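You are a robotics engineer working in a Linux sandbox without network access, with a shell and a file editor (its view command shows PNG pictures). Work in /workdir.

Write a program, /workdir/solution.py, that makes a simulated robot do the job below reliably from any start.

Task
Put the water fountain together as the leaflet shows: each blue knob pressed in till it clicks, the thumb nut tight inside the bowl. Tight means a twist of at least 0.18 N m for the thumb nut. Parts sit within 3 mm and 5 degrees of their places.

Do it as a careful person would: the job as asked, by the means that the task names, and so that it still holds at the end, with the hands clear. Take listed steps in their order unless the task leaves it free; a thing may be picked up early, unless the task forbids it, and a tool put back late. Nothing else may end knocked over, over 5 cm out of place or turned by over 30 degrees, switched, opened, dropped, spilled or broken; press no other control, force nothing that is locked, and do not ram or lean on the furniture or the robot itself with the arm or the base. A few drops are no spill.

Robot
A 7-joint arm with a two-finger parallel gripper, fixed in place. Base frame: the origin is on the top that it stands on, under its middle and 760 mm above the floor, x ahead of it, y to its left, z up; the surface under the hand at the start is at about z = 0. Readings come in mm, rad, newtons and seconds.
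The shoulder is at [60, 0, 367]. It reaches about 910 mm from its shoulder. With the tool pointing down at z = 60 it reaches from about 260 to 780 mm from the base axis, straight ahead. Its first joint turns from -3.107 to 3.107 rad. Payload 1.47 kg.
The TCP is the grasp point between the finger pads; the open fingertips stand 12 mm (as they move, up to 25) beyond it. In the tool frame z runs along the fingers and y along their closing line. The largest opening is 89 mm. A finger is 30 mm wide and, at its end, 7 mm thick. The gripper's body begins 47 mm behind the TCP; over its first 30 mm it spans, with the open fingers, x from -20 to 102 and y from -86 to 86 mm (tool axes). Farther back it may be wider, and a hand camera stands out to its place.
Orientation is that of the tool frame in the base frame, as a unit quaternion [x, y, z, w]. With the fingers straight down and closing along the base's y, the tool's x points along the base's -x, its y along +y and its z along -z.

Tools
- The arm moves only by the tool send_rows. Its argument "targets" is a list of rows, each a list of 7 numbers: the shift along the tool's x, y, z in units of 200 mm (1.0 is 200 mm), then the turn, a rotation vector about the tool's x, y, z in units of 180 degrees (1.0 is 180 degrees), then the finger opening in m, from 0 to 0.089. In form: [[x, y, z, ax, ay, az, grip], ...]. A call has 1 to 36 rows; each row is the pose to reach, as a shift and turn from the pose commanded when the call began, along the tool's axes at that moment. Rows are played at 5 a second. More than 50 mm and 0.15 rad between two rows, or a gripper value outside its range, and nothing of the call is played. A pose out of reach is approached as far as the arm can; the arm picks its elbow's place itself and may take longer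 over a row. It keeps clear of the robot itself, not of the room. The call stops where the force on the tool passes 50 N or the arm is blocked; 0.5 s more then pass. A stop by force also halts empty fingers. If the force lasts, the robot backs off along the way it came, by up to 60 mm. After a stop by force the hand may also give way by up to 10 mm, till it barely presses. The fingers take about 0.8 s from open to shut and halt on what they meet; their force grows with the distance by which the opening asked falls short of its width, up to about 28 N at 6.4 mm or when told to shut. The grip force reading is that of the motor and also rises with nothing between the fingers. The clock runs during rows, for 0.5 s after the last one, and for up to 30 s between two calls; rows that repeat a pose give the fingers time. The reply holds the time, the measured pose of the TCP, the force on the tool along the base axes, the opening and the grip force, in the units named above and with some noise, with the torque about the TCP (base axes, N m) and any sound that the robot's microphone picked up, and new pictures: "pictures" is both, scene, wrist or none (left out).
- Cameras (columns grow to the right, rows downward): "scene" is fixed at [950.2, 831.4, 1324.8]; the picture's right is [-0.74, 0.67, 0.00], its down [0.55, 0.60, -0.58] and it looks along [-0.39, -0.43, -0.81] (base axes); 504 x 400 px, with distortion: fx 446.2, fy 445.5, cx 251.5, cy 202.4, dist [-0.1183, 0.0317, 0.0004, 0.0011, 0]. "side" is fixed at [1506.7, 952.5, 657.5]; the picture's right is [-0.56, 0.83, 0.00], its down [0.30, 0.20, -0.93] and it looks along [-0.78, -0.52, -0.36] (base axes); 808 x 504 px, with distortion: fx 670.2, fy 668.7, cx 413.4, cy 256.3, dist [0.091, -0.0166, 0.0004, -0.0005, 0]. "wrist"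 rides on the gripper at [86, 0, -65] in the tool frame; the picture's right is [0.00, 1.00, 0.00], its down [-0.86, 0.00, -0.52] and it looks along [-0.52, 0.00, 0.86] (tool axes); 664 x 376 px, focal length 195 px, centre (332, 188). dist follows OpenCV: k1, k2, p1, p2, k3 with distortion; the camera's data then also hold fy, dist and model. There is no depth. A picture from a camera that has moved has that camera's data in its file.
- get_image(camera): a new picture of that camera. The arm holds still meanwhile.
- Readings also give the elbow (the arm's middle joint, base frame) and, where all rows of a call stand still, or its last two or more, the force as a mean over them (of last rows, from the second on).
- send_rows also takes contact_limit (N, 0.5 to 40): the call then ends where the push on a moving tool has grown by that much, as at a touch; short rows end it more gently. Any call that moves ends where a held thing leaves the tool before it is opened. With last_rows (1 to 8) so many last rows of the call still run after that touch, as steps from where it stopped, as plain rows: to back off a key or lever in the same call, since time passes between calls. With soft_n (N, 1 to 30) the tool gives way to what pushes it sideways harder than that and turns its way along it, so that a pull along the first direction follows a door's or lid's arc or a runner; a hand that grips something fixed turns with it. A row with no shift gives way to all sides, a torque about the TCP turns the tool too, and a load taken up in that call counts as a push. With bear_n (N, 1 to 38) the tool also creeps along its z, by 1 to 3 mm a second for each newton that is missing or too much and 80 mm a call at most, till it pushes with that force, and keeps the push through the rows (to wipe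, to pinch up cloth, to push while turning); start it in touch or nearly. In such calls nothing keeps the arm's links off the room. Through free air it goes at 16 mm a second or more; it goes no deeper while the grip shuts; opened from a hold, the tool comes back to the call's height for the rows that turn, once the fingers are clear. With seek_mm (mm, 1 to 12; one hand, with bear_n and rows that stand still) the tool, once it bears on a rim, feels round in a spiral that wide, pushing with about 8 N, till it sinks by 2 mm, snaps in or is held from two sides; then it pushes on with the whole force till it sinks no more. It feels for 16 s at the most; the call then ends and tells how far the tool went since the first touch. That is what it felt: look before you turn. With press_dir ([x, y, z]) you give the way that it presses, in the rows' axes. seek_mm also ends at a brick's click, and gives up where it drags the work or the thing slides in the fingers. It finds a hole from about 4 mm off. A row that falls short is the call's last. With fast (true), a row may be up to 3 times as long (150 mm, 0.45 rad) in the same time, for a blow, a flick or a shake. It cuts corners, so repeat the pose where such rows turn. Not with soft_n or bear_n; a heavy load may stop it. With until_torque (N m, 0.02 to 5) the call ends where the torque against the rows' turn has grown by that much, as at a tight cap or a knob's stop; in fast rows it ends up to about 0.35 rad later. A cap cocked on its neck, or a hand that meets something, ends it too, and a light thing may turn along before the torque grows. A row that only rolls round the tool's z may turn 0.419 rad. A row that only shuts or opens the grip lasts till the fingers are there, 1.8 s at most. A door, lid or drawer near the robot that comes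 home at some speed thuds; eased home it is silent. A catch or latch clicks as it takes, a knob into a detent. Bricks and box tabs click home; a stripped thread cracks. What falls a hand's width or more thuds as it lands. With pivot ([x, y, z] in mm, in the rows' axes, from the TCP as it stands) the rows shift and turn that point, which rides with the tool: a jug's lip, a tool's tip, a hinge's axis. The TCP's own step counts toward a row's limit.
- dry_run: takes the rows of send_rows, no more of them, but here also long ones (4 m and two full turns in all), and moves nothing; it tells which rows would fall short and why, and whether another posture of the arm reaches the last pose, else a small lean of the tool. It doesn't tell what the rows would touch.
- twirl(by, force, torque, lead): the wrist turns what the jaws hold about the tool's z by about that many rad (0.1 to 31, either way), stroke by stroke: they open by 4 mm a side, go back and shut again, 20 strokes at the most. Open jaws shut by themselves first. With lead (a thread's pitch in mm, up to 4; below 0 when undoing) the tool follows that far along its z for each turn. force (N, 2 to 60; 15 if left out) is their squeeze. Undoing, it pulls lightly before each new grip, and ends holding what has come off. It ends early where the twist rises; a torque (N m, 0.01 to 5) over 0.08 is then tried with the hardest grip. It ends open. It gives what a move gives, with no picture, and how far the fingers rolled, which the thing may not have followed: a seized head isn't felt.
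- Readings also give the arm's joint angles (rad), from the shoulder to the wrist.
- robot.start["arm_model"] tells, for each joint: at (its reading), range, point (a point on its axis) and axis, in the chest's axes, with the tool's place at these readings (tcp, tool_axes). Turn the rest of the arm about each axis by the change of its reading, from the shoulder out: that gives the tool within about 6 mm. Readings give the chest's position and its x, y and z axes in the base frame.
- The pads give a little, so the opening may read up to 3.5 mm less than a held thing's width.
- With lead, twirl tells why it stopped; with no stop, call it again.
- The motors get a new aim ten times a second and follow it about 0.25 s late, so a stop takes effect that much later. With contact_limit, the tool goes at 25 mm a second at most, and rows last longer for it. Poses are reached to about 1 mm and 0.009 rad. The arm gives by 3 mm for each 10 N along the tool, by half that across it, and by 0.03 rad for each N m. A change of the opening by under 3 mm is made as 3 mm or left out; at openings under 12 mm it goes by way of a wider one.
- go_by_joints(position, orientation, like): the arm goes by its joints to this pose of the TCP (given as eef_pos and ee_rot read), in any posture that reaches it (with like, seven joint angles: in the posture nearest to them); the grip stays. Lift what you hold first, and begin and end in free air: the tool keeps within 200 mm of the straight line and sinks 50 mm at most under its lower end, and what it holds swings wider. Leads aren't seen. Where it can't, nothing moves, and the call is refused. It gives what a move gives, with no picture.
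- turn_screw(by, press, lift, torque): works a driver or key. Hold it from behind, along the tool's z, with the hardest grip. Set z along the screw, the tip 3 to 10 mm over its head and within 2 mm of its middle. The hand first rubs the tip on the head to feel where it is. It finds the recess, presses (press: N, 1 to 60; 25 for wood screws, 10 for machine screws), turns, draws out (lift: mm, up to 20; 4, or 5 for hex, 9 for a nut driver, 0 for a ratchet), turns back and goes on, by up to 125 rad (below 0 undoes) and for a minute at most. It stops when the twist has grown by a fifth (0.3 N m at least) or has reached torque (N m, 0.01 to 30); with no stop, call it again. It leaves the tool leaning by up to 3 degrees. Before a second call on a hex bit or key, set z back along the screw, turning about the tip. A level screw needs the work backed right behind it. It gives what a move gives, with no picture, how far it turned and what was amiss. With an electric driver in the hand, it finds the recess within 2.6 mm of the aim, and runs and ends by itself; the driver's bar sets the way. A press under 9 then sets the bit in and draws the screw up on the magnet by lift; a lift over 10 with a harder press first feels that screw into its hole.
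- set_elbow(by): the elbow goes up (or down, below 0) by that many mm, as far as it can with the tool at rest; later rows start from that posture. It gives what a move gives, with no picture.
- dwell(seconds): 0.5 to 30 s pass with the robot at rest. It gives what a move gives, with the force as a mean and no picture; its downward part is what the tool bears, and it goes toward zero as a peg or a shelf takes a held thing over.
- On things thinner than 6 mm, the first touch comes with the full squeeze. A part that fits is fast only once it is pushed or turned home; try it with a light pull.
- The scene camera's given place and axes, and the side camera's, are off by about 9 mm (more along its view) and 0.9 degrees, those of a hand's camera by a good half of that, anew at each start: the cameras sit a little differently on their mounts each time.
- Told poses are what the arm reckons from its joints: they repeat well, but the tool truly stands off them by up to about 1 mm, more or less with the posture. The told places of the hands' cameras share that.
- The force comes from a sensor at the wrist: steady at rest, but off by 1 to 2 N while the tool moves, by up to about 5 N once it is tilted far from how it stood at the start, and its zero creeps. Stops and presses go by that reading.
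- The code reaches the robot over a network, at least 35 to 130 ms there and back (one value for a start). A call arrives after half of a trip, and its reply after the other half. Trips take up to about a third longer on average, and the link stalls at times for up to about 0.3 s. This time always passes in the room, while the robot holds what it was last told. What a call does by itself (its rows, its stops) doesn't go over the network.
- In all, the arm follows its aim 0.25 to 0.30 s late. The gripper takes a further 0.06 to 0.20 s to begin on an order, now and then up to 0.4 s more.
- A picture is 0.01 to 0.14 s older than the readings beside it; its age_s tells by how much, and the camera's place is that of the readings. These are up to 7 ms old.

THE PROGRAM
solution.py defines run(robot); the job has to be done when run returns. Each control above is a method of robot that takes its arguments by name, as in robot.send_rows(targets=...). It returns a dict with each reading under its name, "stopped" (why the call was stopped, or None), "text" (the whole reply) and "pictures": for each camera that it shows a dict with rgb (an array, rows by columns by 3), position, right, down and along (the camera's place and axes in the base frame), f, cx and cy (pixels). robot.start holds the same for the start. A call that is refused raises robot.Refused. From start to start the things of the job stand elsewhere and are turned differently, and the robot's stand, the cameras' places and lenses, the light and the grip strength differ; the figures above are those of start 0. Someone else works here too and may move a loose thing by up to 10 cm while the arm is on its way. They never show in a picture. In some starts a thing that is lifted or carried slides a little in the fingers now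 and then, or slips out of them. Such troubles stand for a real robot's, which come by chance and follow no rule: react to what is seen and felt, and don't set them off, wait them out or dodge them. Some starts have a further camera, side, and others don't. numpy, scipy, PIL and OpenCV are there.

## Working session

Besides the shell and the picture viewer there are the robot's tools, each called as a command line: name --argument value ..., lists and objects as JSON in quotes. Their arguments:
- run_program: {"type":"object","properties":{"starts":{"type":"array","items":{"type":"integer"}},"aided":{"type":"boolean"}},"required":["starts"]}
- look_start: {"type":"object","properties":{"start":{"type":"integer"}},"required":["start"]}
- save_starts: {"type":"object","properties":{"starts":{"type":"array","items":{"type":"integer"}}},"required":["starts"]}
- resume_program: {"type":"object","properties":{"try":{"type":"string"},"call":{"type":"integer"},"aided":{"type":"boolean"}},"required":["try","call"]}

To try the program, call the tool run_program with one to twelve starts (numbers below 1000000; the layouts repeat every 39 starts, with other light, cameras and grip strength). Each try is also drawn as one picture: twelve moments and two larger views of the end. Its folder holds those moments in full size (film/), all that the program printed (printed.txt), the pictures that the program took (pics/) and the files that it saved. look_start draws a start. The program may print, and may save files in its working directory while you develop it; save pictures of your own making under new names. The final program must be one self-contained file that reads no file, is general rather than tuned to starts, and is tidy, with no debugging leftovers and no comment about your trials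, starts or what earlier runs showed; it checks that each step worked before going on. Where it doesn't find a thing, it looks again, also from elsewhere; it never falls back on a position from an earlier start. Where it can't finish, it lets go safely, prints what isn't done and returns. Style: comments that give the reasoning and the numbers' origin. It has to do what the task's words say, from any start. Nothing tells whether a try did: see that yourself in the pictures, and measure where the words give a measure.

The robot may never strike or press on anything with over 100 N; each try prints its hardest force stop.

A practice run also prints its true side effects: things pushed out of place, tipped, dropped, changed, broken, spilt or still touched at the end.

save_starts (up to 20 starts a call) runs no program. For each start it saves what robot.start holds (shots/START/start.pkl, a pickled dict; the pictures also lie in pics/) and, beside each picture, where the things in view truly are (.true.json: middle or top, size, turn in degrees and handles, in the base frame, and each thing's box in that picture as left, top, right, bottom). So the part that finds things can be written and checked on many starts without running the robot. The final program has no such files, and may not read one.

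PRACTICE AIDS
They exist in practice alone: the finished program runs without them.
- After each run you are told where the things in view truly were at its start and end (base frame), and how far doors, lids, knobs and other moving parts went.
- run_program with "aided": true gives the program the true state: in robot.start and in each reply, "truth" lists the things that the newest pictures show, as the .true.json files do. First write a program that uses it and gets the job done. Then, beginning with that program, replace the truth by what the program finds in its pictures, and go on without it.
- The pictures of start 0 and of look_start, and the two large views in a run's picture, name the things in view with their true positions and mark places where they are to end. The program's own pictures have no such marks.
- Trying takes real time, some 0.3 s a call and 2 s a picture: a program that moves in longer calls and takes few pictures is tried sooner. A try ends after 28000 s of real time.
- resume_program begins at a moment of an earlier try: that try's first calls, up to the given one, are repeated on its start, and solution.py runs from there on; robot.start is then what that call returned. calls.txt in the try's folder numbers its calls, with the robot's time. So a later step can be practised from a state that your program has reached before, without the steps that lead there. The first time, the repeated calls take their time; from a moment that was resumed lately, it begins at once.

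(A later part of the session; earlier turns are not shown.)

```bash
cd /workdir && cat src/4_find.py src/5_grasp.py
```

```text
# ----------------------------------------------------------------------- what parts look like

def rod(start, end, radius):
    """Corner points of a round bar in the x-z plane."""
    return np.vstack([lathe((radius, 0), at=shift(x, 0, z) @ turn("y", 90))[::6] for x, z in (start, end)])


# Convex pieces and their colours, measured from close pictures. A piece with no colour only
# hides what is behind it. The sides of steel parts mirror the wood, so only their tops count.
SPIGOT = [("brass", block(6.8, 6.8, 114.5, 136)), ("brass", lathe((4, 136), (4, 159), (3, 160)))]
LOOKS = {
    "foot": [("grey", lathe((72, 0), (72, 17), (69, 20))), ("", lathe((18, 110), (18, 114.5))),
             ("", lathe((14, 30), (14, 110)))] + SPIGOT,
    "cross": [("grey", lathe((20, 32), (20, 36.5), (18.5, 38)))] + [
        ("grey", carry(socket @ shift(-SOCKET_REACH, 0, 0), piece)) for socket in SOCKETS for piece in (
            rod((20, 26.5), (50, 31.5), 3.7), rod((50, 31.5), (82, 26.5), 3.7),
            lathe((10.3, 36), (9.5, 38), at=shift(SOCKET_REACH, 0, 0)))],
    "knob": [("blue", lathe((9.5, 16), (11.3, 18.5), (11.3, 31), (8.5, 34))),
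             ("brass", lathe((7.5, 12), (7.5, 16))), ("brass", lathe((3.5, 0), (4.5, 1), (4.5, 12)))],
    "washer": [("cork", lathe((21, 0), (21, 8))), ("dark", lathe((4.8, 8)))],
    "bowl": [("grey", lathe((64, 62), (64, 75)))],      # under its band it is as clear as air
    "nut": [("brass", lathe((17, 0), (17, 4))), ("brass", lathe((9.5, 4), (9.5, 29))),
            ("brass", lathe((12, 29), (14.5, 31.5), (14.5, 47), (12.5, 49)))],
    "sieve": [("grey", lathe((66, 16), (66, 18)))],
    "lid": [("grey", lathe((66, 6), (60, 18), (48, 30), (30, 40), (12, 44))),
            ("blue", lathe((9, 45), (11.5, 50), (11.5, 59), (9, 63), (4, 65)))],
    "holder": [("cork", block(105, 22, 0, 20))] + [
        ("dark", block(5.2, 5.2, 20, 20.1, shift(x * HOLE_PITCH, 0, 0))) for x in (-1.5, -0.5, 0.5, 1.5)],
    "leaflet": [("grey", block(LEAFLET_WIDTH / 2, 1, 0, LEAFLET_LENGTH, turn("x", -LEAFLET_LEAN)))],
}

# The round patch by which each part is first noticed: its colour, height in the part and radius.
MARKS = {"foot": ("grey", 18, 72), "cross": ("grey", 37, 20), "knob": ("blue", 25, 11),
         "washer": ("cork", 7, 21), "bowl": ("grey", 70, 64), "nut": ("brass", 25, 17),
         "sieve": ("grey", 17, 66), "lid": ("blue", 56, 11)}


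def lying(kind, height, slope=0.0):
    """A part on its side, with its mark over the origin and its top towards +x."""
    return shift(0, 0, height) @ turn("y", 90 + slope) @ shift(0, 0, -MARKS[kind][1])


def on_its_head(kind):
    return shift(0, 0, ROUND[kind][-1][2]) @ turn("x", 180)


# The ways in which a part can rest on a level, and the turn after which each looks the same.
RESTS = {kind: [(np.eye(4), 0)] for kind in MARKS}
RESTS["cross"] = [(np.eye(4), 90)]
RESTS["knob"] = [(lying("knob", 11.3), 360), (on_its_head("knob"), 0)]
RESTS["nut"] = [(lying("nut", 15.5, 3), 360), (np.eye(4), 0), (on_its_head("nut"), 0)]
IN_HOLDER = (shift(0, 0, 8), 0)         # a knob with its stem in one of the holes


def looks(kind, pose):
    """The pieces to look for; the head of an upright knob hides the rest of it."""
    return LOOKS[kind][:1] if kind == "knob" and upright(pose) else LOOKS[kind]


def mark_of(kind, pose):
    return (pose @ shift(0, 0, MARKS[kind][1] if kind in MARKS else 0))[:3, 3]


def plan_view(views, colour, height, step):
    """The share of a colour at each place of a level, the steepest view counting the most."""
    grid = table_grid(step, height)
    total, weights = 0, 1e-3
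    for view in views:
        weight = view.shows(grid) * np.maximum(view.steepness(grid), 0) ** 4
        total = total + weight * sample(view.share(colour, 0.7), view.project(grid))
        weights = weights + weight
    return (total / weights).astype(np.float32)


def peaks(scores, step, spacing, count):
    """The best places of a map made on table_grid, at least spacing apart."""
    grid, scores, found = table_grid(step)[..., :2], scores.copy(), []
    for _ in range(count):
        best = np.unravel_index(scores.argmax(), scores.shape)
        if scores[best] < 0.15:
            break
        found.append(grid[best])
        scores[np.linalg.norm(grid - grid[best], axis=2) < spacing] = 0
    return found


def patch_scores(plan, inner, outer):
    """How much more of a colour lies within one mask than within another, at each place."""
    return cv2.filter2D(plan, -1, inner / inner.sum() - outer / outer.sum())


def best_rest(kind, place, views, rests, known=np.eye(4)):
    """The pose and match of a part whose mark is within 8 mm of the place, however it rests.

    Of the yaws at which it looks the same, it gets the one nearest to a known pose's.
    """
    tries, first = [], bearing(known[:3, 0] if upright(known) else known[:3, 2])
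    for rest, period in rests:
        for yaw in first + np.arange(-period / 2, period / 2 or 1, 22.5):
            pose = shift(place, 0) @ turn("z", yaw) @ rest
            spans = (8, 8, 0, 0, 0, 14 if period else 0)
            tries.append(fit(looks(kind, pose), pose, views, shift(place, 0), spans, polish=False) + (period,))
    pose, _, period = max(tries, key=lambda found: found[1])
    for spans in ((3, 3, 0, 0, 0, 10 if period else 0), (2, 2, 0, 0, 0, 8 if period else 0)):
        pose, score = fit(looks(kind, pose), pose, views, shift(mark_of(kind, pose)), spans)
    return pose, score


def gauge(kind, pose, views):
    """How far over a pose a part is seen to be (from -6 to 30 mm), and its match there."""
    rises = np.arange(-6, 30, 1.5)
    scores = [likeness(LOOKS[kind], raised(pose, rise), views, 1.2) for rise in rises]
    found, score = fit(LOOKS[kind], raised(pose, rises[np.argmax(scores)]), views, pose, (0.5, 0.5, 2, 0, 0, 0))
    return found[2, 3] - pose[2, 3], score


def steepest(views, place):
    """The two views that look down on a place best; at a slant the table's sheen looks grey."""
    point = np.array([place])
    seeing = [view for view in views if view.shows(point)[0]]
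    return sorted(seeing, key=lambda view: (view.camera[2, 3] - place[2]) / view.steepness(point)[0] ** 4)[:2]


def likely_places(kind, views, count, floor=0.0, middle=(0, 0), reach=np.inf):
    """Where on a level, within reach of a middle, a part's mark may be; the likeliest first."""
    colour, _, radius = MARKS[kind]
    height, step = floor + mark_of(kind, RESTS[kind][0][0])[2], 3
    x, y = np.mgrid[-33:34, -33:34] * step
    across, plan = np.hypot(x, y), plan_view(views, colour, height, step)
    masks = [(across <= radius, (across > radius + 3) & (across < radius + 14))]
    if kind == "cross":                 # its hub alone is too like any grey corner
        asides = [np.abs(np.dstack([x, y]) @ turn("z", yaw)[:2, :2]).min(2) for yaw in range(0, 90, 5)]
        masks = [((aside < 5) & (across < 98), (np.abs(aside - 16) < 4) & (across < 98)) for aside in asides]
    scores = np.max([patch_scores(plan, inner, outer) for inner, outer in masks], 0)
    scores[np.linalg.norm(table_grid(step)[..., :2] - middle, axis=2) > reach] = 0
    return [np.append(place, height) for place in peaks(scores, step, max(radius, 20), count)]


def fit_holder(pose, views):
    """A knob in the holder or a knot in the table may put its row of holes off by one."""
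    frames = [pose @ shift(along * HOLE_PITCH, 0, 0) for along in (0, -1, 1)]
    return max((fit(LOOKS["holder"], frame, views, frame, (6, 6, 0, 0, 0, 3)) for frame in frames),
               key=lambda one: one[1])


def search_long(kind, views):
    """The pose and match of the holder, by its row of holes, or of the leaflet, by its lower edge."""
    step = 3 if kind == "holder" else 8
    plan = plan_view(views, *(("dark", 20) if kind == "holder" else ("grey", 0)), step)
    x, y = np.mgrid[-36:37, -36:37] * step
    tries = []
    for yaw in range(0, 180 if kind == "holder" else 360, 3):
        along, back = np.moveaxis(np.dstack([x, y]) @ turn("z", yaw)[:2, :2], 2, 0)
        if kind == "holder":
            inner = (np.abs(np.abs(np.abs(along) - HOLE_PITCH) - HOLE_PITCH / 2) < 5) & (np.abs(back) < 5)
            outer = (np.abs(along) < 100) & (np.abs(back) < 5) & ~inner
        else:
            inner = (np.abs(along) < LEAFLET_WIDTH / 2) & (back > 0) & (back < 40)
            outer = (np.abs(along) < LEAFLET_WIDTH / 2 + 30) & (back > -30) & (back < 30) & ~inner
        scores = patch_scores(plan, inner, outer)
        tries += [(scores.max(), yaw, place) for place in peaks(scores, step, 0, 1)]
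    found = [(None, 0.0)]
    for _, yaw, place in sorted(tries, key=lambda one: -one[0])[:3]:
        frame = shift(place, 0) @ turn("z", yaw)
        found.append(fit_holder(frame, steepest(views, frame[:3, 3])) if kind == "holder"
                     else fit(LOOKS[kind], frame, views, frame, (16, 16, 0, 0, 0, 3)))
    return max(found, key=lambda one: one[1])


def spigot_yaw(place, views):
    """How the foot's square spigot is turned, from the edges of its top as seen from above."""
    x, y = np.mgrid[-40:41, -40:41] * 0.3
    grid, total = np.dstack([x + place[0], y + place[1], np.full(x.shape, 136.0)]), 0
    for view in views:
        by_x, by_y = np.gradient(cv2.GaussianBlur(sample(view.cool, view.project(grid)), (0, 0), 1.5))
        slopes = (by_x + 1j * by_y)[np.abs(np.hypot(x, y) - 8) < 2.5]
        # Four times their angle is the same for all four sides.
        total += (slopes ** 4 / (np.abs(slopes) ** 2 + 1e-12)).sum()
    return np.degrees(np.angle(total)) / 4


def hulls(kind, pose):
    """Convex sets of points that cover a thing in a picture; the flat holder hides nothing."""
    pieces = [lathe((radius, bottom), (radius, top)) for radius, bottom, top, _ in ROUND.get(kind, [])]
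    if kind in ("cross", "leaflet"):
        pieces += [corners for _, corners in LOOKS[kind]]
    return [carry(pose, corners) for corners in pieces]


# --------------------------------------------------------------------------------- grasps

class Grasp:
    """How the hand takes a part: the part's pose in the tool frame, the opening and the widths to expect."""

    def __init__(self, pose, tips, yaw, width, tilt=0.0, play=7.0, penalty=0.0, narrowest=None):
        self.hold = inverse(pointing_down(tips, yaw, tilt) @ shift(0, 0, -fingertip(narrowest or width))) @ pose
        self.opening, self.penalty = round(width + 2 * play), penalty
        self.widths = ((narrowest or width) - 3, width + 3)     # the pads give by up to 3 mm

    def tool(self, pose):
        return pose @ inverse(self.hold)


def top_grasps(kind, pose):
    """Grasps from straight above, for a part that stands as it will sit."""
    place, yaws = pose[:3, 3], np.arange(0, 360, 15)
    if not upright(pose):
        return []
    if kind == "cross":                 # between the arms, which the fingers' edges line up
        return [Grasp(pose, place + 25 * UP, bearing(pose[:3, 0]) + yaw, 44) for yaw in yaws[3::6]]
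    if kind == "bowl":                  # it is wider than the jaws open, so by its wall
        return [Grasp(pose, place + 62 * heading(yaw) + 55 * UP, yaw + side, 5, play=9)
                for yaw in yaws for side in (-90, 90)]
    height, width = {"knob": (17, 22.6), "washer": (1.8, 42), "nut": (29, 29),
                     "sieve": (12, 16), "lid": (46, 23)}[kind]
    return [Grasp(pose, place + height * UP, yaw, width, play=play, penalty=penalty)
            for yaw in yaws for play, penalty in ((7, 0), (3.5, 0.5))]


def leaning_grasps(kind, pose):
    """Grasps of a lying knob or nut by its head, from which the wrist can bring it upright.

    The fingers lean towards the part's lower end, their lowest corner 2 mm over the table. On a
    knob their front corner stays 2 mm behind the collar's underside, clear of the socket. The nut
    is to be stood on the table, which the camera only clears with a lean of 47 degrees or more.
    """
    if not lies(pose):
        return []
    head = (pose @ shift(0, 0, 25 if kind == "knob" else 39))[:3, 3] - ROUND[kind][-1][0] * UP
    yaw, grasps = bearing(-pose[:3, 2]), []
    width, best, tilts = (22.6, 28, (4, 12, 20, 28, 36)) if kind == "knob" else (29, 50, (47, 53, 59))
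    for tilt, (play, penalty) in itertools.product(tilts, ((6, 0), (3, 0.5))):
        ahead = 11 - 15 * np.cos(np.radians(tilt)) if kind == "knob" else 6
        tips = head + ahead * heading(yaw) + (2 + 15 * np.sin(np.radians(tilt))) * UP
        grasps.append(Grasp(pose, tips, yaw, width, tilt, play, penalty + abs(tilt - best) / 40))
    return grasps


def freeing_grasps(kind, pose):
    """Grasps that only serve to lay a knob or nut somewhere else, from a tight place or its head.

    Across a lying part or end to end is best. At a slant, the part turns as the fingers close.
    """
    if upright(pose):
        return []
    (radius, low, high, _), grasps = ROUND[kind][-1], []
    head, points = (pose @ shift(0, 0, (low + high) / 2))[:3, 3], carry(pose, skin(kind)[:, :3])
    floor, first = points[:, 2].min(), bearing(pose[:3, 2] if lies(pose) else pose[:3, 0])
    # From its head it has to be turned by 90 degrees, and the camera lets the hand lean back by 30.
    tilts, asides = ((-25, 0, 25), range(-12, 13, 4)) if lies(pose) else ((-30, 60), [0])
    for yaw in range(0, 360, 15):
        way, closing = heading(first + yaw), heading(first + yaw + 90)
        across = (points - head) @ closing if lies(pose) else np.array([-radius, radius])
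        middle = head * [1, 1, 0] + (across.min() + across.max()) / 2 * closing
        skew = abs((yaw + 45) % 90 - 45) / 20 + 0.5 * abs(np.sin(np.radians(yaw))) if lies(pose) else 0
        for aside, tilt, play in itertools.product(asides, tilts, (5, 2.5)):
            tips = middle + aside * way + (floor + 2.5 + 15 * np.sin(np.radians(abs(tilt)))) * UP
            penalty = skew + abs(aside) / 12 + abs(tilt) / 40 + (5 - play) / 5
            grasps.append(Grasp(pose, tips, first + yaw, np.ptp(across), tilt, play, penalty, 2 * radius))
    return grasps


def rate(model, poses, balls, obstacles, least=1.0):
    """How good each tool pose is, coming from above: clear of things and easy for the arm.

    -inf marks one that comes nearer to something than least, or that the arm cannot take.
    """
    poses = np.array(poses)
    gap = np.min([clearance(raised(poses, rise), balls, obstacles, table=False)
                  for rise in (0, 20, 45, 75, 105)], 0)
    body = balls[balls[:, 3] > 15]      # fingers may come near the table, the hand's body may not
    usable = np.flatnonzero((gap >= least) & (clearance(poses, body, []) > 4))
    scores = np.full(len(poses), -np.inf)
    if len(usable):
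        joints, cost = model.postures(poses[usable])
        lifts = model.solve(raised(poses[usable], 70), joints, 12)[1]
        cost[~lifts | (model.link_gaps(joints, obstacles) < 0)] = np.inf
        scores[usable] = -cost - 5 / (2 + np.minimum(gap[usable], 20))
    return scores


def rate_grasps(model, grasps, pose, obstacles):
    scores = np.zeros(len(grasps))
    for opening in {grasp.opening for grasp in grasps}:
        same = [k for k, grasp in enumerate(grasps) if grasp.opening == opening]
        scores[same] = rate(model, [grasps[k].tool(pose) for k in same], hand(opening), obstacles)
    return scores - [grasp.penalty for grasp in grasps]
```

```bash
cd /workdir && cat src/6_bench.py
```

```text
# ------------------------------------------------------------------ what is where on the table

# How many there are of each thing, in an order that finds the most telling ones first.
KINDS = {"foot": 1, "lid": 1, "cross": 1, "bowl": 1, "sieve": 1, "nut": 1, "holder": 1,
         "washer": 1, "knob": 4, "leaflet": 1}
STOCK = {kind: count for kind, count in KINDS.items() if kind in ROUND}
# Under this match a thing is taken not to be there. Small things blur, so they match less well.
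LEAST_MATCH = {"foot": 0.32, "lid": 0.3, "cross": 0.25, "bowl": 0.22, "sieve": 0.4, "washer": 0.38,
               "nut": 0.25, "knob": 0.12, "holder": 0.28, "leaflet": 0.2}
FAINT_MATCH = 0.1       # does for a part that the hand or other parts half hide
# What a small part that falls may come to lie on: the height and radius of each such floor.
FLOORS = {"sieve": (3, 52), "bowl": (4.5, 42), "foot": (20, 68), "holder": (20, 105)}
ON_FOUNTAIN = 50.0      # any floor over this height is a seat on the fountain

# The leaflet's order. For each part: the height of its seat over the table; how far over the seat
# it is clear of what it goes onto (the stud ends at 160, the bowl's rim at 220); and how far over
# the seat it may seem to be and still have gone on, which is well under where it would stick.
# The nut's seat is where it sinks to on the stud's end, before it is screwed down.
Seat = collections.namedtuple("Seat", "height clear slack")
SEATS = {"cross": Seat(99, 57, 6), "knob": Seat(125, 22, 2.5), "washer": Seat(137, 35, 5),
         "bowl": Seat(145, 27, 5), "nut": Seat(157.5, 77, 2.2), "sieve": Seat(204, 28, 5),
         "lid": Seat(216, 20, 4)}

# Camera places and yaws that between them see all the table that the arm reaches.
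SURVEY = [((330, 520, 430), 15), ((400, 230, 430), 0), ((400, -40, 430), 0), ((320, -330, 430), -15),
          ((640, -150, 290), -50), ((640, 300, 290), 50)]
# Before the first look, anything as tall as the foot or the leaflet may stand anywhere.
UNKNOWN = [box(np.eye(4), (-100, -700, 0), (800, 900, 165)), box(np.eye(4), (-100, 230, 0), (180, 900, 240))]
# Someone may have moved a loose part, so the hand travels over the tallest, the bowl.
LOOSE_LAYER = box(np.eye(4), (-100, -700, 0), (800, 900, 60))


class Thing:
    def __init__(self, kind, pose, floor=0.0):
        self.kind, self.pose, self.floor, self.seated = kind, pose, floor, kind == "foot"


def check_foot(foot, view):
    """Its rim matches by about 0.65 where it is, and by less than half of that 6 mm off."""
    if likeness(LOOKS["foot"][:1], foot.pose, [view], 1.2) < 0.3:
        raise Trouble("the foot is not where it was")


class Bench:
    """What is known of the things, and the looking that keeps it true."""

    def __init__(self, arm):
        self.arm, self.things, self.refuted = arm, [], []
        self.held, self.hold = None, None       # the part in the hand and its pose in the tool frame
        self.wood, self.mount = None, np.eye(4)

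    def all(self, kind, seated=None):
        return [thing for thing in self.things if thing.kind == kind and seated in (None, thing.seated)]

    def one(self, kind):
        return self.all(kind)[0]

    def lacking(self):
        return [kind for kind, count in STOCK.items() if len(self.all(kind)) < count]

    def seats(self, kind):
        """The free seats for a kind of part."""
        if kind != "knob":
            return [raised(self.one("foot").pose, SEATS[kind].height)]
        cross = raised(self.one("cross").pose, SEATS[kind].height - SEATS["cross"].height)
        return [cross @ socket for socket in SOCKETS
                if all(apart(cross @ socket, knob.pose) > 30 for knob in self.all(kind, seated=True))]

    # ---- getting about

    def obstacles(self, *but):
        return STAND + [solid for thing in self.things if thing not in (self.held, *but)
                        for solid in solids(thing.kind, thing.pose)]

    def balls(self, opening):
        """The hand with what it holds."""
        if not self.held:
            return hand(opening)
        part = skin(self.held.kind)
        part[:, :3] = carry(self.hold, part[:, :3])
        return np.vstack([hand(opening), part])

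    def go(self, goal):
        obstacles = self.obstacles() + ([LOOSE_LAYER] if self.all("foot") else UNKNOWN)
        if not self.arm.travel(goal, self.balls(self.arm.width), obstacles):
            raise Trouble(f"the arm did not get through ({self.arm.stopped or 'out of reach'})")

    def look(self):
        self.arm.send([np.eye(4)], pictures="wrist")
        picture = self.arm.reply["pictures"]["wrist"]
        if self.wood is None:
            self.wood = wood_colour(picture)
        return View(picture, self.arm.pose, self.arm.width, self.wood, self.mount)

    def look_from(self, *poses, first=False):
        """A picture from the easiest of some tool poses, or from the first that can be taken."""
        scores = rate(self.arm.model, poses, hand(self.arm.width), self.obstacles(), least=12)
        if not np.isfinite(scores.max()):
            raise Trouble("there is no room to look")
        self.go(poses[np.argmax(np.isfinite(scores) if first else scores)])
        return self.look()

    def tour(self, aside):
        views = []
        for place, yaw in SURVEY:
            try:                        # the pole behind the arm or the fountain may be in the way
                views.append(self.look_from(*(looking_from(np.add(place, aside) + other, yaw)
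                                              for other in ((0, 0, 0), (50, 0, 0), (100, 0, 50))), first=True))
            except Trouble:
                if self.arm.stopped:
                    raise
        if len(views) < 3:
            raise Trouble("the arm cannot look over the table")
        return views

    # ---- finding things

    def uncluttered(self, views, floor, *but):
        """The views without what known things cover, unless one of them is the floor to search."""
        covers = [hull for thing in self.things if thing not in but and not floor
                  for hull in hulls(thing.kind, thing.pose)]
        return [view.past(covers) for view in views]

    def rests(self, kind, place, floor):
        """How a part may rest on a floor with its mark at a place."""
        if floor > ON_FOUNTAIN:
            return [(shift(0, 0, floor), 90 if kind == "cross" else 0)]
        rests = [(raised(rest, floor), period) for rest, period in RESTS[kind]]
        for holder in self.all("holder") if kind == "knob" else ():
            along, across, _ = carry(inverse(holder.pose), np.array([place]))[0]
            if np.abs(along) < 150 and np.hypot(along % HOLE_PITCH - HOLE_PITCH / 2, across) < 12:
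                rests.append(IN_HOLDER)
        return rests

    def search(self, kind, views, floor=0.0, middle=(0, 0), reach=np.inf):
        """Adds the things of a kind that the views show on a floor and that are not known yet."""
        count, views = KINDS[kind], self.uncluttered(views, floor)
        if kind in STOCK:
            places = likely_places(kind, views, count - len(self.all(kind)) + 3, floor, middle, reach)
            found = [best_rest(kind, place[:2], steepest(views, place), self.rests(kind, place, floor))
                     for place in places]
        else:
            found = [search_long(kind, views)]
        for pose, score in sorted(found, key=lambda one: -one[1]):
            if score > LEAST_MATCH[kind] and len(self.all(kind)) < count and self.credible(kind, pose, score):
                self.things.append(Thing(kind, pose, floor))

    def credible(self, kind, pose, score):
        """A find lies inside no other thing, and has to match better where a close look saw none."""
        # The holder's place along its row of holes is too unsure to rule out a knob by it.
        taken = [solid for thing in self.things if thing.kind in STOCK or (thing.kind, kind) == ("holder", "washer")
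                 for solid in solids(thing.kind, thing.pose)]
        doubts = sum(thing.kind == kind and apart(thing.pose, pose) < 20 for thing in self.refuted)
        return (score * 0.7 ** doubts > LEAST_MATCH[kind]
                and gaps(mark_of(kind, pose)[None, None], np.zeros(1), taken, table=False)[0] > 0)

    def identify(self, views):
        for kind, count in KINDS.items():
            if len(self.all(kind)) < count:
                self.search(kind, views)

    def search_off_table(self, kind, views):
        """Looks for a part that may have fallen onto another one, or else onto its own seat."""
        for other in list(self.things) if kind in ("knob", "washer", "nut") else ():
            if other.kind in FLOORS and other.pose[2, 3] == 0 and kind in self.lacking():
                self.search(kind, views, FLOORS[other.kind][0], other.pose[:2, 3], FLOORS[other.kind][1])
        if kind in self.lacking():
            found = [(*gauge(kind, seat, steepest(views, mark_of(kind, seat))), seat) for seat in self.seats(kind)]
            rise, score, seat = max(found, key=lambda one: one[1])
            if score > FAINT_MATCH:
                self.things.append(Thing(kind, raised(seat, rise), seat[2, 3] + rise))

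    def find_foot(self, views):
        """Finds how the camera sits on the hand, and the bare foot to a fraction of a mm."""
        self.mount, self.things = calibrate(views), []
        self.identify(views)
        if not self.all("foot"):
            return []
        # It may be moved meanwhile, so the hand keeps over its stud as if its place were unknown.
        foot, close = self.things.pop(0), []
        place = foot.pose[:3, 3]
        away = bearing(place[:2] - SHOULDER)
        for side in (-1, 1):
            for camera in ((0, 0, 268), 70 * heading(away + 60 * side) + 290 * UP):
                close.append(self.look_from(*(looking_from(place + camera, away + side * yaw)
                                              for yaw in (60, 75, 90))))
        self.mount = calibrate(views + close)
        place = fit(LOOKS["foot"][:1], foot.pose, close, foot.pose, (6, 6, 0, 0, 0, 0))[0][:3, 3]
        foot.pose = shift(place) @ turn("z", spigot_yaw(place, close[::2]))
        for view in close:
            check_foot(foot, view)
        self.things.append(foot)
        return close

    def find_sockets(self):
        """Measures how the cross is turned, for it has some play on the spigot."""
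        cross = self.one("cross")
        place = cross.pose[:3, 3] + 220 * UP
        top = self.look_from(*(looking_from(place, yaw, 25) for yaw in range(0, 360, 15)))
        found, score = fit(LOOKS["cross"], cross.pose, [top], cross.pose, (2, 2, 0, 0, 0, 5))
        print(" sockets", round(score, 2))      # DEBUG
        if score < FAINT_MATCH:
            raise Trouble("the cross is not where it was")
        cross.pose = shift(cross.pose[:3, 3]) @ turn("z", bearing(found[:3, 0]))

    def survey(self, due):
        """Looks over the table, from other places each time, till all parts are found."""
        views, bare = [], due == "cross"
        for aside in ((0, 0, 0), (60, 110, 0), (-50, -110, 0)):
            views += self.tour(aside)
            if bare:
                views += self.find_foot(views)
                bare = not self.all("foot")
            self.things = [thing for thing in self.things if thing.seated or thing.kind == "leaflet"]
            self.identify(views)
            if not self.lacking():
                return
        if bare:
            raise Trouble("the foot is not to be seen")
        self.search_off_table(due, views)

    def refit(self, thing, view):
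        """Measures a loose thing anew, however it rests; False if it is not where it was."""
        views, place = self.uncluttered([view], thing.floor, thing), mark_of(thing.kind, thing.pose)
        if thing.kind == "holder":
            pose, score = fit_holder(thing.pose, views)
        else:
            pose, score = best_rest(thing.kind, place[:2], views,
                                    self.rests(thing.kind, place, thing.floor), thing.pose)
        there = score > (FAINT_MATCH if thing.floor else LEAST_MATCH[thing.kind])
        if there:
            thing.pose = pose
        return there

    def refine(self, thing, views):
        """Measures a part more closely; False if the last view does not show it there."""
        views, pieces = self.uncluttered(views, thing.floor, thing), looks(thing.kind, thing.pose)
        spans = (3, 3, 0, 0, 0, 8 if thing.kind == "cross" or lies(thing.pose) else 0)
        thing.pose = fit(pieces, thing.pose, views, shift(mark_of(thing.kind, thing.pose)), spans)[0]
        print(" near", thing.kind, np.round([likeness(pieces, thing.pose, [v], 1.2) for v in views], 2))      # DEBUG
        return likeness(pieces, thing.pose, views[-1:], 1.2) > FAINT_MATCH

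    def watch(self, view, target):
        """Brings the target and the loose things beside it up to date from a picture.

        What is not where it was is searched for in the picture. A neighbour that is not found
        there is left in its old place, to be on the safe side.
        """
        gone = []
        for thing in self.things:
            if thing.seated or thing.kind == "leaflet":
                continue
            mark = mark_of(thing.kind, thing.pose)[None]
            plain = view.steepness(mark)[0] > 0.7 and self.uncluttered([view], thing.floor, thing)[0].shows(mark)[0]
            if (thing is target or plain) and not self.refit(thing, view):
                gone.append(thing)
        if target in gone:
            self.refuted.append(target)
        if gone:
            self.things = [thing for thing in self.things if thing not in gone]
            self.identify([view])
            self.things += [thing for thing in gone if thing is not target
                            and len(self.all(thing.kind)) < KINDS[thing.kind]]
```

```bash
cd /workdir && cat src/7_job.py; cat tools/build.py; cat dev/log.py; cat dev/inject.py; cat /tmp/inj1.py
```

```text
# ------------------------------------------------------------------------------------ the job

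HOVER = 105.0           # the hand looks at a part from this far over the grasp
PITCH, NUT_TRAVEL = 1.25, 8.0           # of the stud's M8 thread; from the nut's seat to the bowl
# N m: well over the 0.18 asked, for all the noise, and under the 0.6 at which the foot turns.
TIGHT, TIGHT_ENOUGH = 0.33, 0.26


def laid(kind, pose):
    """How a part is to rest when it is put aside."""
    return np.eye(4) if upright(pose) and kind != "knob" else RESTS[kind][0][0]


class Job:
    def __init__(self, robot):
        self.arm = Arm(robot)
        self.bench, self.mishaps = Bench(self.arm), (Trouble, robot.Refused)
        self.grasp, self.failed = None, []      # the grasp in use, and tool poses that came to nothing

    # ---- taking and laying down

    def best_grasp(self, things, family, *ignored):
        """The best of a family of grasps on any of the things: its score, the thing and the grasp."""
        best = (-np.inf, None, None)
        for thing in things:
            grasps = family(thing.kind, thing.pose)
            if grasps:
                scores = rate_grasps(self.arm.model, grasps, thing.pose, self.bench.obstacles(thing, *ignored))
                tries = np.array([sum(alike(grasp.tool(thing.pose), tool, 15, 12) for tool in self.failed)
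                                  for grasp in grasps])
                scores -= np.where(tries < 2, tries, np.inf)
                best = max(best, (scores.max(), thing, grasps[scores.argmax()]), key=lambda one: one[0])
        return best

    def choose(self, kind):
        """The next thing to take, its grasp, and how to lay it down (None: it goes to its seat)."""
        things = self.bench.all(kind, seated=False)
        # The nut has to be turned from above, so a lying one is first stood on the table.
        for family, rest in ((top_grasps, None), (leaning_grasps, np.eye(4) if kind == "nut" else None),
                             (freeing_grasps, RESTS[kind][0][0])):
            _, thing, grasp = self.best_grasp(things, family)
            if thing:
                return thing, grasp, rest
        # Each of them is hemmed in, so the nearest other part that opens a way is moved aside.
        others = [thing for thing in self.bench.things if thing.kind in SEATS and not thing.seated]
        for other in sorted(others, key=lambda other: min(apart(other.pose, thing.pose) for thing in things)):
            for family in (top_grasps, freeing_grasps):
                _, thing, grasp = self.best_grasp([other], family)
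                if thing and any(self.best_grasp(things, way, other)[1] for way in (top_grasps, freeing_grasps)):
                    return thing, grasp, laid(thing.kind, thing.pose)
        self.failed.clear()
        raise Trouble(f"the fingers cannot get at the {kind}")

    def still_good(self, thing, grasp, planned):
        tool = grasp.tool(thing.pose)
        return thing in self.bench.things and alike(tool, planned, 15, 18) and np.isfinite(
            rate(self.arm.model, [tool], hand(grasp.opening), self.bench.obstacles(thing), least=-1.5)[0])

    def take(self, thing, grasp):
        """Closes the fingers on a part; False if a close look calls for another plan."""
        arm, bench, planned = self.arm, self.bench, grasp.tool(thing.pose)
        self.failed.append(planned)
        bench.go(raised(planned, HOVER))
        arm.jaws(grasp.opening)
        high = bench.look()
        bench.watch(high, thing)
        if not self.still_good(thing, grasp, planned):
            return False
        arm.line(raised(grasp.tool(thing.pose), HOVER))
        if not arm.line(raised(grasp.tool(thing.pose), 35), contact_limit=6):
            raise Trouble(f"the hand did not get down to the {thing.kind}")
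        if not bench.refine(thing, [high, bench.look()]) or not self.still_good(thing, grasp, planned):
            arm.line(raised(arm.aim, HOVER - 35))
            return False
        tool = grasp.tool(thing.pose)
        arm.line(raised(tool, 35))
        arm.line(tool, contact_limit=6)
        # A wide part that has fallen may lean on another one, and so be met sooner.
        if apart(arm.pose, tool) > (15 if MARKS[thing.kind][2] > 40 or thing.kind == "lid" else 2.5):
            raise Trouble(f"the fingers did not get round the {thing.kind}")
        arm.jaws(0)
        if not grasp.widths[0] < arm.width < grasp.widths[1]:
            raise Trouble(f"the fingers closed to {arm.width:.0f} mm on the {thing.kind}")
        arm.holding, bench.held, bench.hold, self.grasp = arm.width, thing, grasp.hold, grasp
        self.failed.pop()
        return True

    def rate_places(self, poses, balls):
        return rate(self.arm.model, np.array(poses) @ inverse(self.bench.hold), balls, self.bench.obstacles(), 0)

    def lower(self, pose, clear):
        """Brings the held part over a pose, and down from where it is clear until it touches."""
        arm, bench, tool = self.arm, self.bench, pose @ inverse(self.bench.hold)
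        bench.go(raised(tool, clear + 25))
        if bench.held.kind == "cross" and pose[2, 3] > ON_FOUNTAIN:
            check_foot(bench.one("foot"), bench.look())
        else: bench.look()      # DEBUG
        arm.sounds.clear()
        arm.line(raised(tool, -3), speed=15, contact_limit=4)

    def release(self, pose, rise):
        arm, bench = self.arm, self.bench
        bench.held.pose, bench.held = pose, None
        arm.jaws(self.grasp.opening)
        arm.line(raised(arm.aim, rise), speed=80)

    def free_spots(self):
        """A few places with much room round them, near the hand and at an easy reach."""
        grid = table_grid(25, 20)
        room = gaps(grid.reshape(-1, 1, 3), np.array([170.0]), self.bench.obstacles(), table=False)
        merit = 1 + (np.minimum(room, 0).reshape(grid.shape[:2])
                     - 0.4 * np.abs(np.linalg.norm(grid[..., :2] - SHOULDER, axis=2) - 500)
                     - 0.05 * np.linalg.norm(grid - self.arm.pose[:3, 3], axis=2)) / 400
        # The table goes on for this far round the foot, and no nearer to the robot.
        merit[(np.abs(grid - self.bench.one("foot").pose[:3, 3] - (95, 0, 0)) > (145, 400, 99)).any(2)] = 0
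        return peaks(merit, 25, 70, 6)

    def lay_down(self, rest):
        """Sets the held part down where it can be taken again well, or else back where it was."""
        bench, thing = self.bench, self.bench.held
        rest = min((rest @ turn("z", roll) for roll in range(0, 360, 15)),      # with the hand on top
                   key=lambda rolled: (rolled @ inverse(bench.hold))[2, 2])
        best, place = -np.inf, thing.pose
        for rank, spot in enumerate(self.free_spots()):
            poses = [shift(spot, 0) @ turn("z", yaw) @ rest for yaw in range(0, 360, 20)]
            for pose, score in zip(poses, self.rate_places(poses, bench.balls(self.grasp.opening)) - rank / 3):
                if score > best and lies(pose):
                    score += 1 + self.best_grasp([Thing(thing.kind, pose)], leaning_grasps)[0]
                if score > best:
                    best, place = score, pose
        self.lower(place, HOVER - 25)
        # A part slides by up to 8 mm in the fingers; any higher, it is on top of something.
        if (self.arm.pose @ bench.hold)[2, 3] > place[2, 3] + 15:
            raise Trouble(f"something is in the way under the {thing.kind}")
        thing.floor *= place is thing.pose
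        self.release(place, HOVER)

    # ---- putting together

    def bring(self):
        """Brings the held part down onto the seat, and in the turn, that suits the arm best."""
        kind = self.bench.held.kind
        seats = [seat @ turn("z", yaw) for seat in self.bench.seats(kind)
                 for yaw in range(0, 360, 90 if kind == "cross" else 15)]
        scores = self.rate_places(raised(np.array(seats), 3), hand(self.grasp.opening))
        if not np.isfinite(scores.max()):
            raise Trouble(f"the arm cannot bring the {kind} to its seat")
        self.lower(seats[scores.argmax()], SEATS[kind].clear)
        return seats[scores.argmax()]

    def arrived(self, seat):
        """Whether the held part is down on its seat. It may have slid in the fingers, so also by sight."""
        kind, pose = self.bench.held.kind, self.arm.pose @ self.bench.hold
        reckoned = pose[2, 3] - seat[2, 3]
        seen, score = gauge(kind, raised(pose, -reckoned), [self.bench.look()])
        print(" over", kind, round(reckoned, 1), round(seen, 1), round(score, 2))      # DEBUG
        if reckoned < -12:
            raise Trouble(f"there is no seat under the {kind}")
        return reckoned < 2.5 or (seen < SEATS[kind].slack and score > FAINT_MATCH and kind != "knob")

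    def settle(self, seat):
        """Bears on the held part; while that leaves it on a rim, feels round for the way in."""
        kind = self.bench.held.kind
        for newtons, options in ((7 if kind == "knob" else 4, {}), (8, {"seek_mm": 3}), (8, {"seek_mm": 6})):
            self.arm.press(newtons, **options)
            if self.arrived(seat):
                return
        raise Trouble(f"the {kind} did not go on")

    def click(self):
        """Presses a knob harder step by step, so that it gets no more force than it needs."""
        for newtons in range(10, 39, 4):
            self.arm.press(newtons)
            if any("snap" in sound or "click" in sound for sound in self.arm.sounds):
                print(" snap", newtons)      # DEBUG
                self.arm.sounds.clear()
                return
        raise Trouble("a knob did not click")

    def tighten(self):
        """Turns the nut on in small steps; True once it holds the twist.

        The fingers slip over the knurls with a twist that rises and falls every 30 degrees, so
        in a weak grip the most that a whole such period gives has to do.
        """
        arm, twists = self.arm, [0.0]
        arm.jaws(0)
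        while len(twists) < 20 and twists[-1] < TIGHT:
            arm.send([turn("z", 1)] + [turn("z", 2)] * 3)
            twists.append(arm.twist())
        print(" twists", np.round(twists, 2))      # DEBUG
        return max(twists) > TIGHT_ENOUGH

    def screw(self):
        """Runs the nut down, two turns at a time: it takes 6.4."""
        for _ in range(10):
            self.arm.twirl(by=4 * np.pi, force=20, torque=0.25, lead=PITCH)
            if self.arm.stopped and self.tighten():
                return
        raise Trouble("the nut does not get tight")

    def fasten(self, seat):
        """Pushes or screws the held part home, lets go, and looks whether it stays there."""
        arm, thing = self.arm, self.bench.held
        self.settle(seat)
        if thing.kind == "knob":
            self.click()
        if thing.kind == "nut":
            self.screw()
            seat = raised(seat, -NUT_TRAVEL)
        self.release(seat, 30)
        if thing.kind != "knob":        # a knob's click has told more than a picture can
            seen, score = gauge(thing.kind, seat, [self.bench.look()])
            print(" released", round(seen, 1), round(score, 2))      # DEBUG
            if seen > SEATS[thing.kind].slack + 2.5 or score < FAINT_MATCH:
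                raise Trouble(f"the {thing.kind} does not sit right")
        thing.seated = True
        arm.line(raised(arm.aim, SEATS[thing.kind].clear))

    def step(self, kind):
        """Does the next thing towards getting a part of this kind on."""
        arm, bench = self.arm, self.bench
        if kind == "knob":
            bench.find_sockets()
        thing, grasp, rest = self.choose(kind)
        if not self.take(thing, grasp):
            print(" replan", kind)      # DEBUG
            return
        if thing.floor > ON_FOUNTAIN:   # it may have caught already, so it is not pulled at
            self.fasten(min(bench.seats(kind), key=lambda seat: apart(seat, thing.pose)))
        elif not arm.line(raised(arm.aim, HOVER), speed=80):
            raise Trouble(f"the {thing.kind} did not come up")
        elif rest is None:
            self.fasten(self.bring())
        else:
            self.lay_down(rest)

    def let_go(self):
        """After a mishap: gets the hand empty and clear."""
        arm, bench = self.arm, self.bench
        # The heaviest part weighs 3 N; one that takes more to lift is stuck, and is left there.
        if arm.holding and not arm.line(raised(arm.aim, 20), contact_limit=8) and arm.stopped:
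            arm.press(2)
            arm.holding = 0.0
        if not arm.holding:
            bench.held = None
            arm.jaws(arm.width + 8)
        arm.line(raised(arm.aim, np.clip(380 - arm.pose[2, 3], 0, HOVER)), speed=60)
        if arm.holding:
            self.lay_down(laid(bench.held.kind, arm.pose @ bench.hold))

    def put_on(self, kind):
        """Gets all parts of a kind on. After each mishap it looks at everything anew."""
        bench, upsets, upset = self.bench, 0, False
        for _ in range(8 + 4 * STOCK[kind]):
            try:
                if upset:
                    self.let_go()
                if upset or kind in bench.lacking():
                    bench.survey(kind)
                if not bench.all(kind, seated=False):
                    raise Trouble(f"no {kind} is to be seen")
                upset = False
                self.step(kind)
            except self.mishaps as mishap:
                print(f"With the {kind}: {mishap}.")
                upsets, upset = upsets + 1, True
            if len(bench.all(kind, seated=True)) == STOCK[kind]:
                return True
            if upsets > 5 + STOCK[kind]:
                break
        return False

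    def withdraw(self):
        """Leaves the hand empty and clear; at worst a held part is set down right where it is."""
        for _ in range(3):
            try:
                return self.let_go()
            except self.mishaps:
                pass
        self.arm.holding = 0.0
        self.arm.line(raised(self.arm.aim, -self.arm.pose[2, 3]), contact_limit=4)
        self.let_go()


def run(robot):
    job, left = Job(robot), list(SEATS)
    while left and job.put_on(left[0]):
        left.pop(0)
    job.withdraw()
    print(f"Not done: the {', '.join(left)} still to go on." if left else "The fountain is put together.")
"""build.py [final|dev|exp FILE]: joins src/*.py into dev/sol.py, and writes solution.py"""
import sys,glob
src=''.join(open(f).read() for f in sorted(glob.glob('/workdir/src/[0-9]_*.py'))).rstrip('\n')+'\n'
open('/workdir/dev/sol.py','w').write(src)
src=src+'''
_print=print
def print(*a,**k):
    if not str(a[0]).startswith(' '): _print(*a,**k)
    with open('debug.txt','a') as f: _print(*a,file=f)
''' if sys.argv[1:] and sys.argv[1]!='final' else src
mode=sys.argv[1] if len(sys.argv)>1 else None
if mode=='final': open('/workdir/solution.py','w').write(''.join(l for l in src.splitlines(True) if '# DEBUG' not in l))
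elif mode=='dev':
    open('/workdir/solution.py','w').write(src+'''
import sys; sys.path.insert(0,'/workdir/dev')
from log import Logged
_run=run
def run(robot): _run(Logged(robot))
''')
elif mode=='exp': open('/workdir/solution.py','w').write(src+"\nimport sys; sys.path.insert(0,'/workdir/dev')\nfrom log import Logged\n"+open(sys.argv[2]).read())
"""Logging wrapper (development only): keeps every call and reply, pictures as PNG bytes."""
import pickle, cv2, numpy as np, sys
def pack(d):
    d=dict(d); P={}
    for c,p in (d.get('pictures') or {}).items():
        if c!='wrist': continue
        p=dict(p); p['png']=cv2.imencode('.png',p.pop('rgb'))[1].tobytes(); P[c]=p
    d['pictures']=P; return d
def unpack(d):
    d=dict(d); d['pictures']={c:{**p,'rgb':cv2.imdecode(np.frombuffer(p['png'],np.uint8),1)} for c,p in d.get('pictures',{}).items()}; return d
class Logged:
    def __init__(s,robot):
        s._r=robot; s.start=robot.start; s.Refused=robot.Refused; s.tag=''; s.n=0
        s._f=open('log.pkl','wb'); s._put('start',{},robot.start)
    def _put(s,name,kw,d):
        fr=sys._getframe(2); st=[]
        B=None
        while fr and fr.f_code.co_name!='run':
            st.append(fr.f_code.co_name); o=fr.f_locals.get('self'); fr=fr.f_back
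            o=getattr(o,'bench',o)
            if type(o).__name__=='Bench': B=o
        state=B and dict(things=[(t.kind,t.pose.copy(),t.seated,t is B.held) for t in B.things],mount=B.mount,wood=B.wood,hold=B.hold)
        pickle.dump(dict(state=state,n=s.n,name=name,kw=kw,tag=s.tag,stack=st[::-1],reply=pack(d) if isinstance(d,dict) else d),s._f); s._f.flush()
    def __getattr__(s,name):
        def call(**kw):
            try: d=getattr(s._r,name)(**kw)
            except s._r.Refused as e:
                print('REFUSED',name,str(e)[:200]); s._put(name,kw,str(e)); raise
            s.n+=1; s._put(name,kw,d); s.last=d; return d
        return call
def load(run):
    out=[]
    with open(run+'/log.pkl','rb') as f:
        while True:
            try: out.append(pickle.load(f))
            except EOFError: return out
"""Drops parts on purpose (development only) to exercise the recovery."""
import sys, numpy as np
from log import Logged
class Dropping(Logged):
    def __init__(s,robot,plan):
        super().__init__(robot); s.plan=dict(plan); s.legs=0
    def __getattr__(s,name):
        inner=Logged.__getattr__(s,name)
        def call(**kw):
            fr=sys._getframe(1); st=[]; B=None
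            while fr and fr.f_code.co_name!='run':
                st.append(fr.f_code.co_name); o=fr.f_locals.get('self'); fr=fr.f_back
                o=getattr(o,'bench',o)
                if type(o).__name__=='Bench': B=o
            if B and B.held and B.held.kind in s.plan and 'bring' in st:
                ph=s.plan[B.held.kind]
                s.legs+= name=='go_by_joints'
                if (ph=='hover' and kw.get('contact_limit')==4) or (name=='go_by_joints' and ph==s.legs) or (kw.get('contact_limit')==4):
                    print('INJECT',B.held.kind,ph,np.round(s.last['eef_pos'])); del s.plan[B.held.kind]
                    w=min(s.last['width']+9,89)/1000
                    s._r.send_rows(targets=[[0,0,0,0,0,0,w]]*4); s.n+=1
                    d=s._r.send_rows(targets=[[0,0,0,0,0,0,0]]*2); s.n+=1; s._put('inject',{},d); s.last=d
                    return d
            else: s.legs=0
            return inner(**kw)
        return call
from inject import Dropping
_run=run
def run(robot): _run(Dropping(robot,{'washer':'hover','bowl':'hover','sieve':'hover','lid':'hover'}))
```

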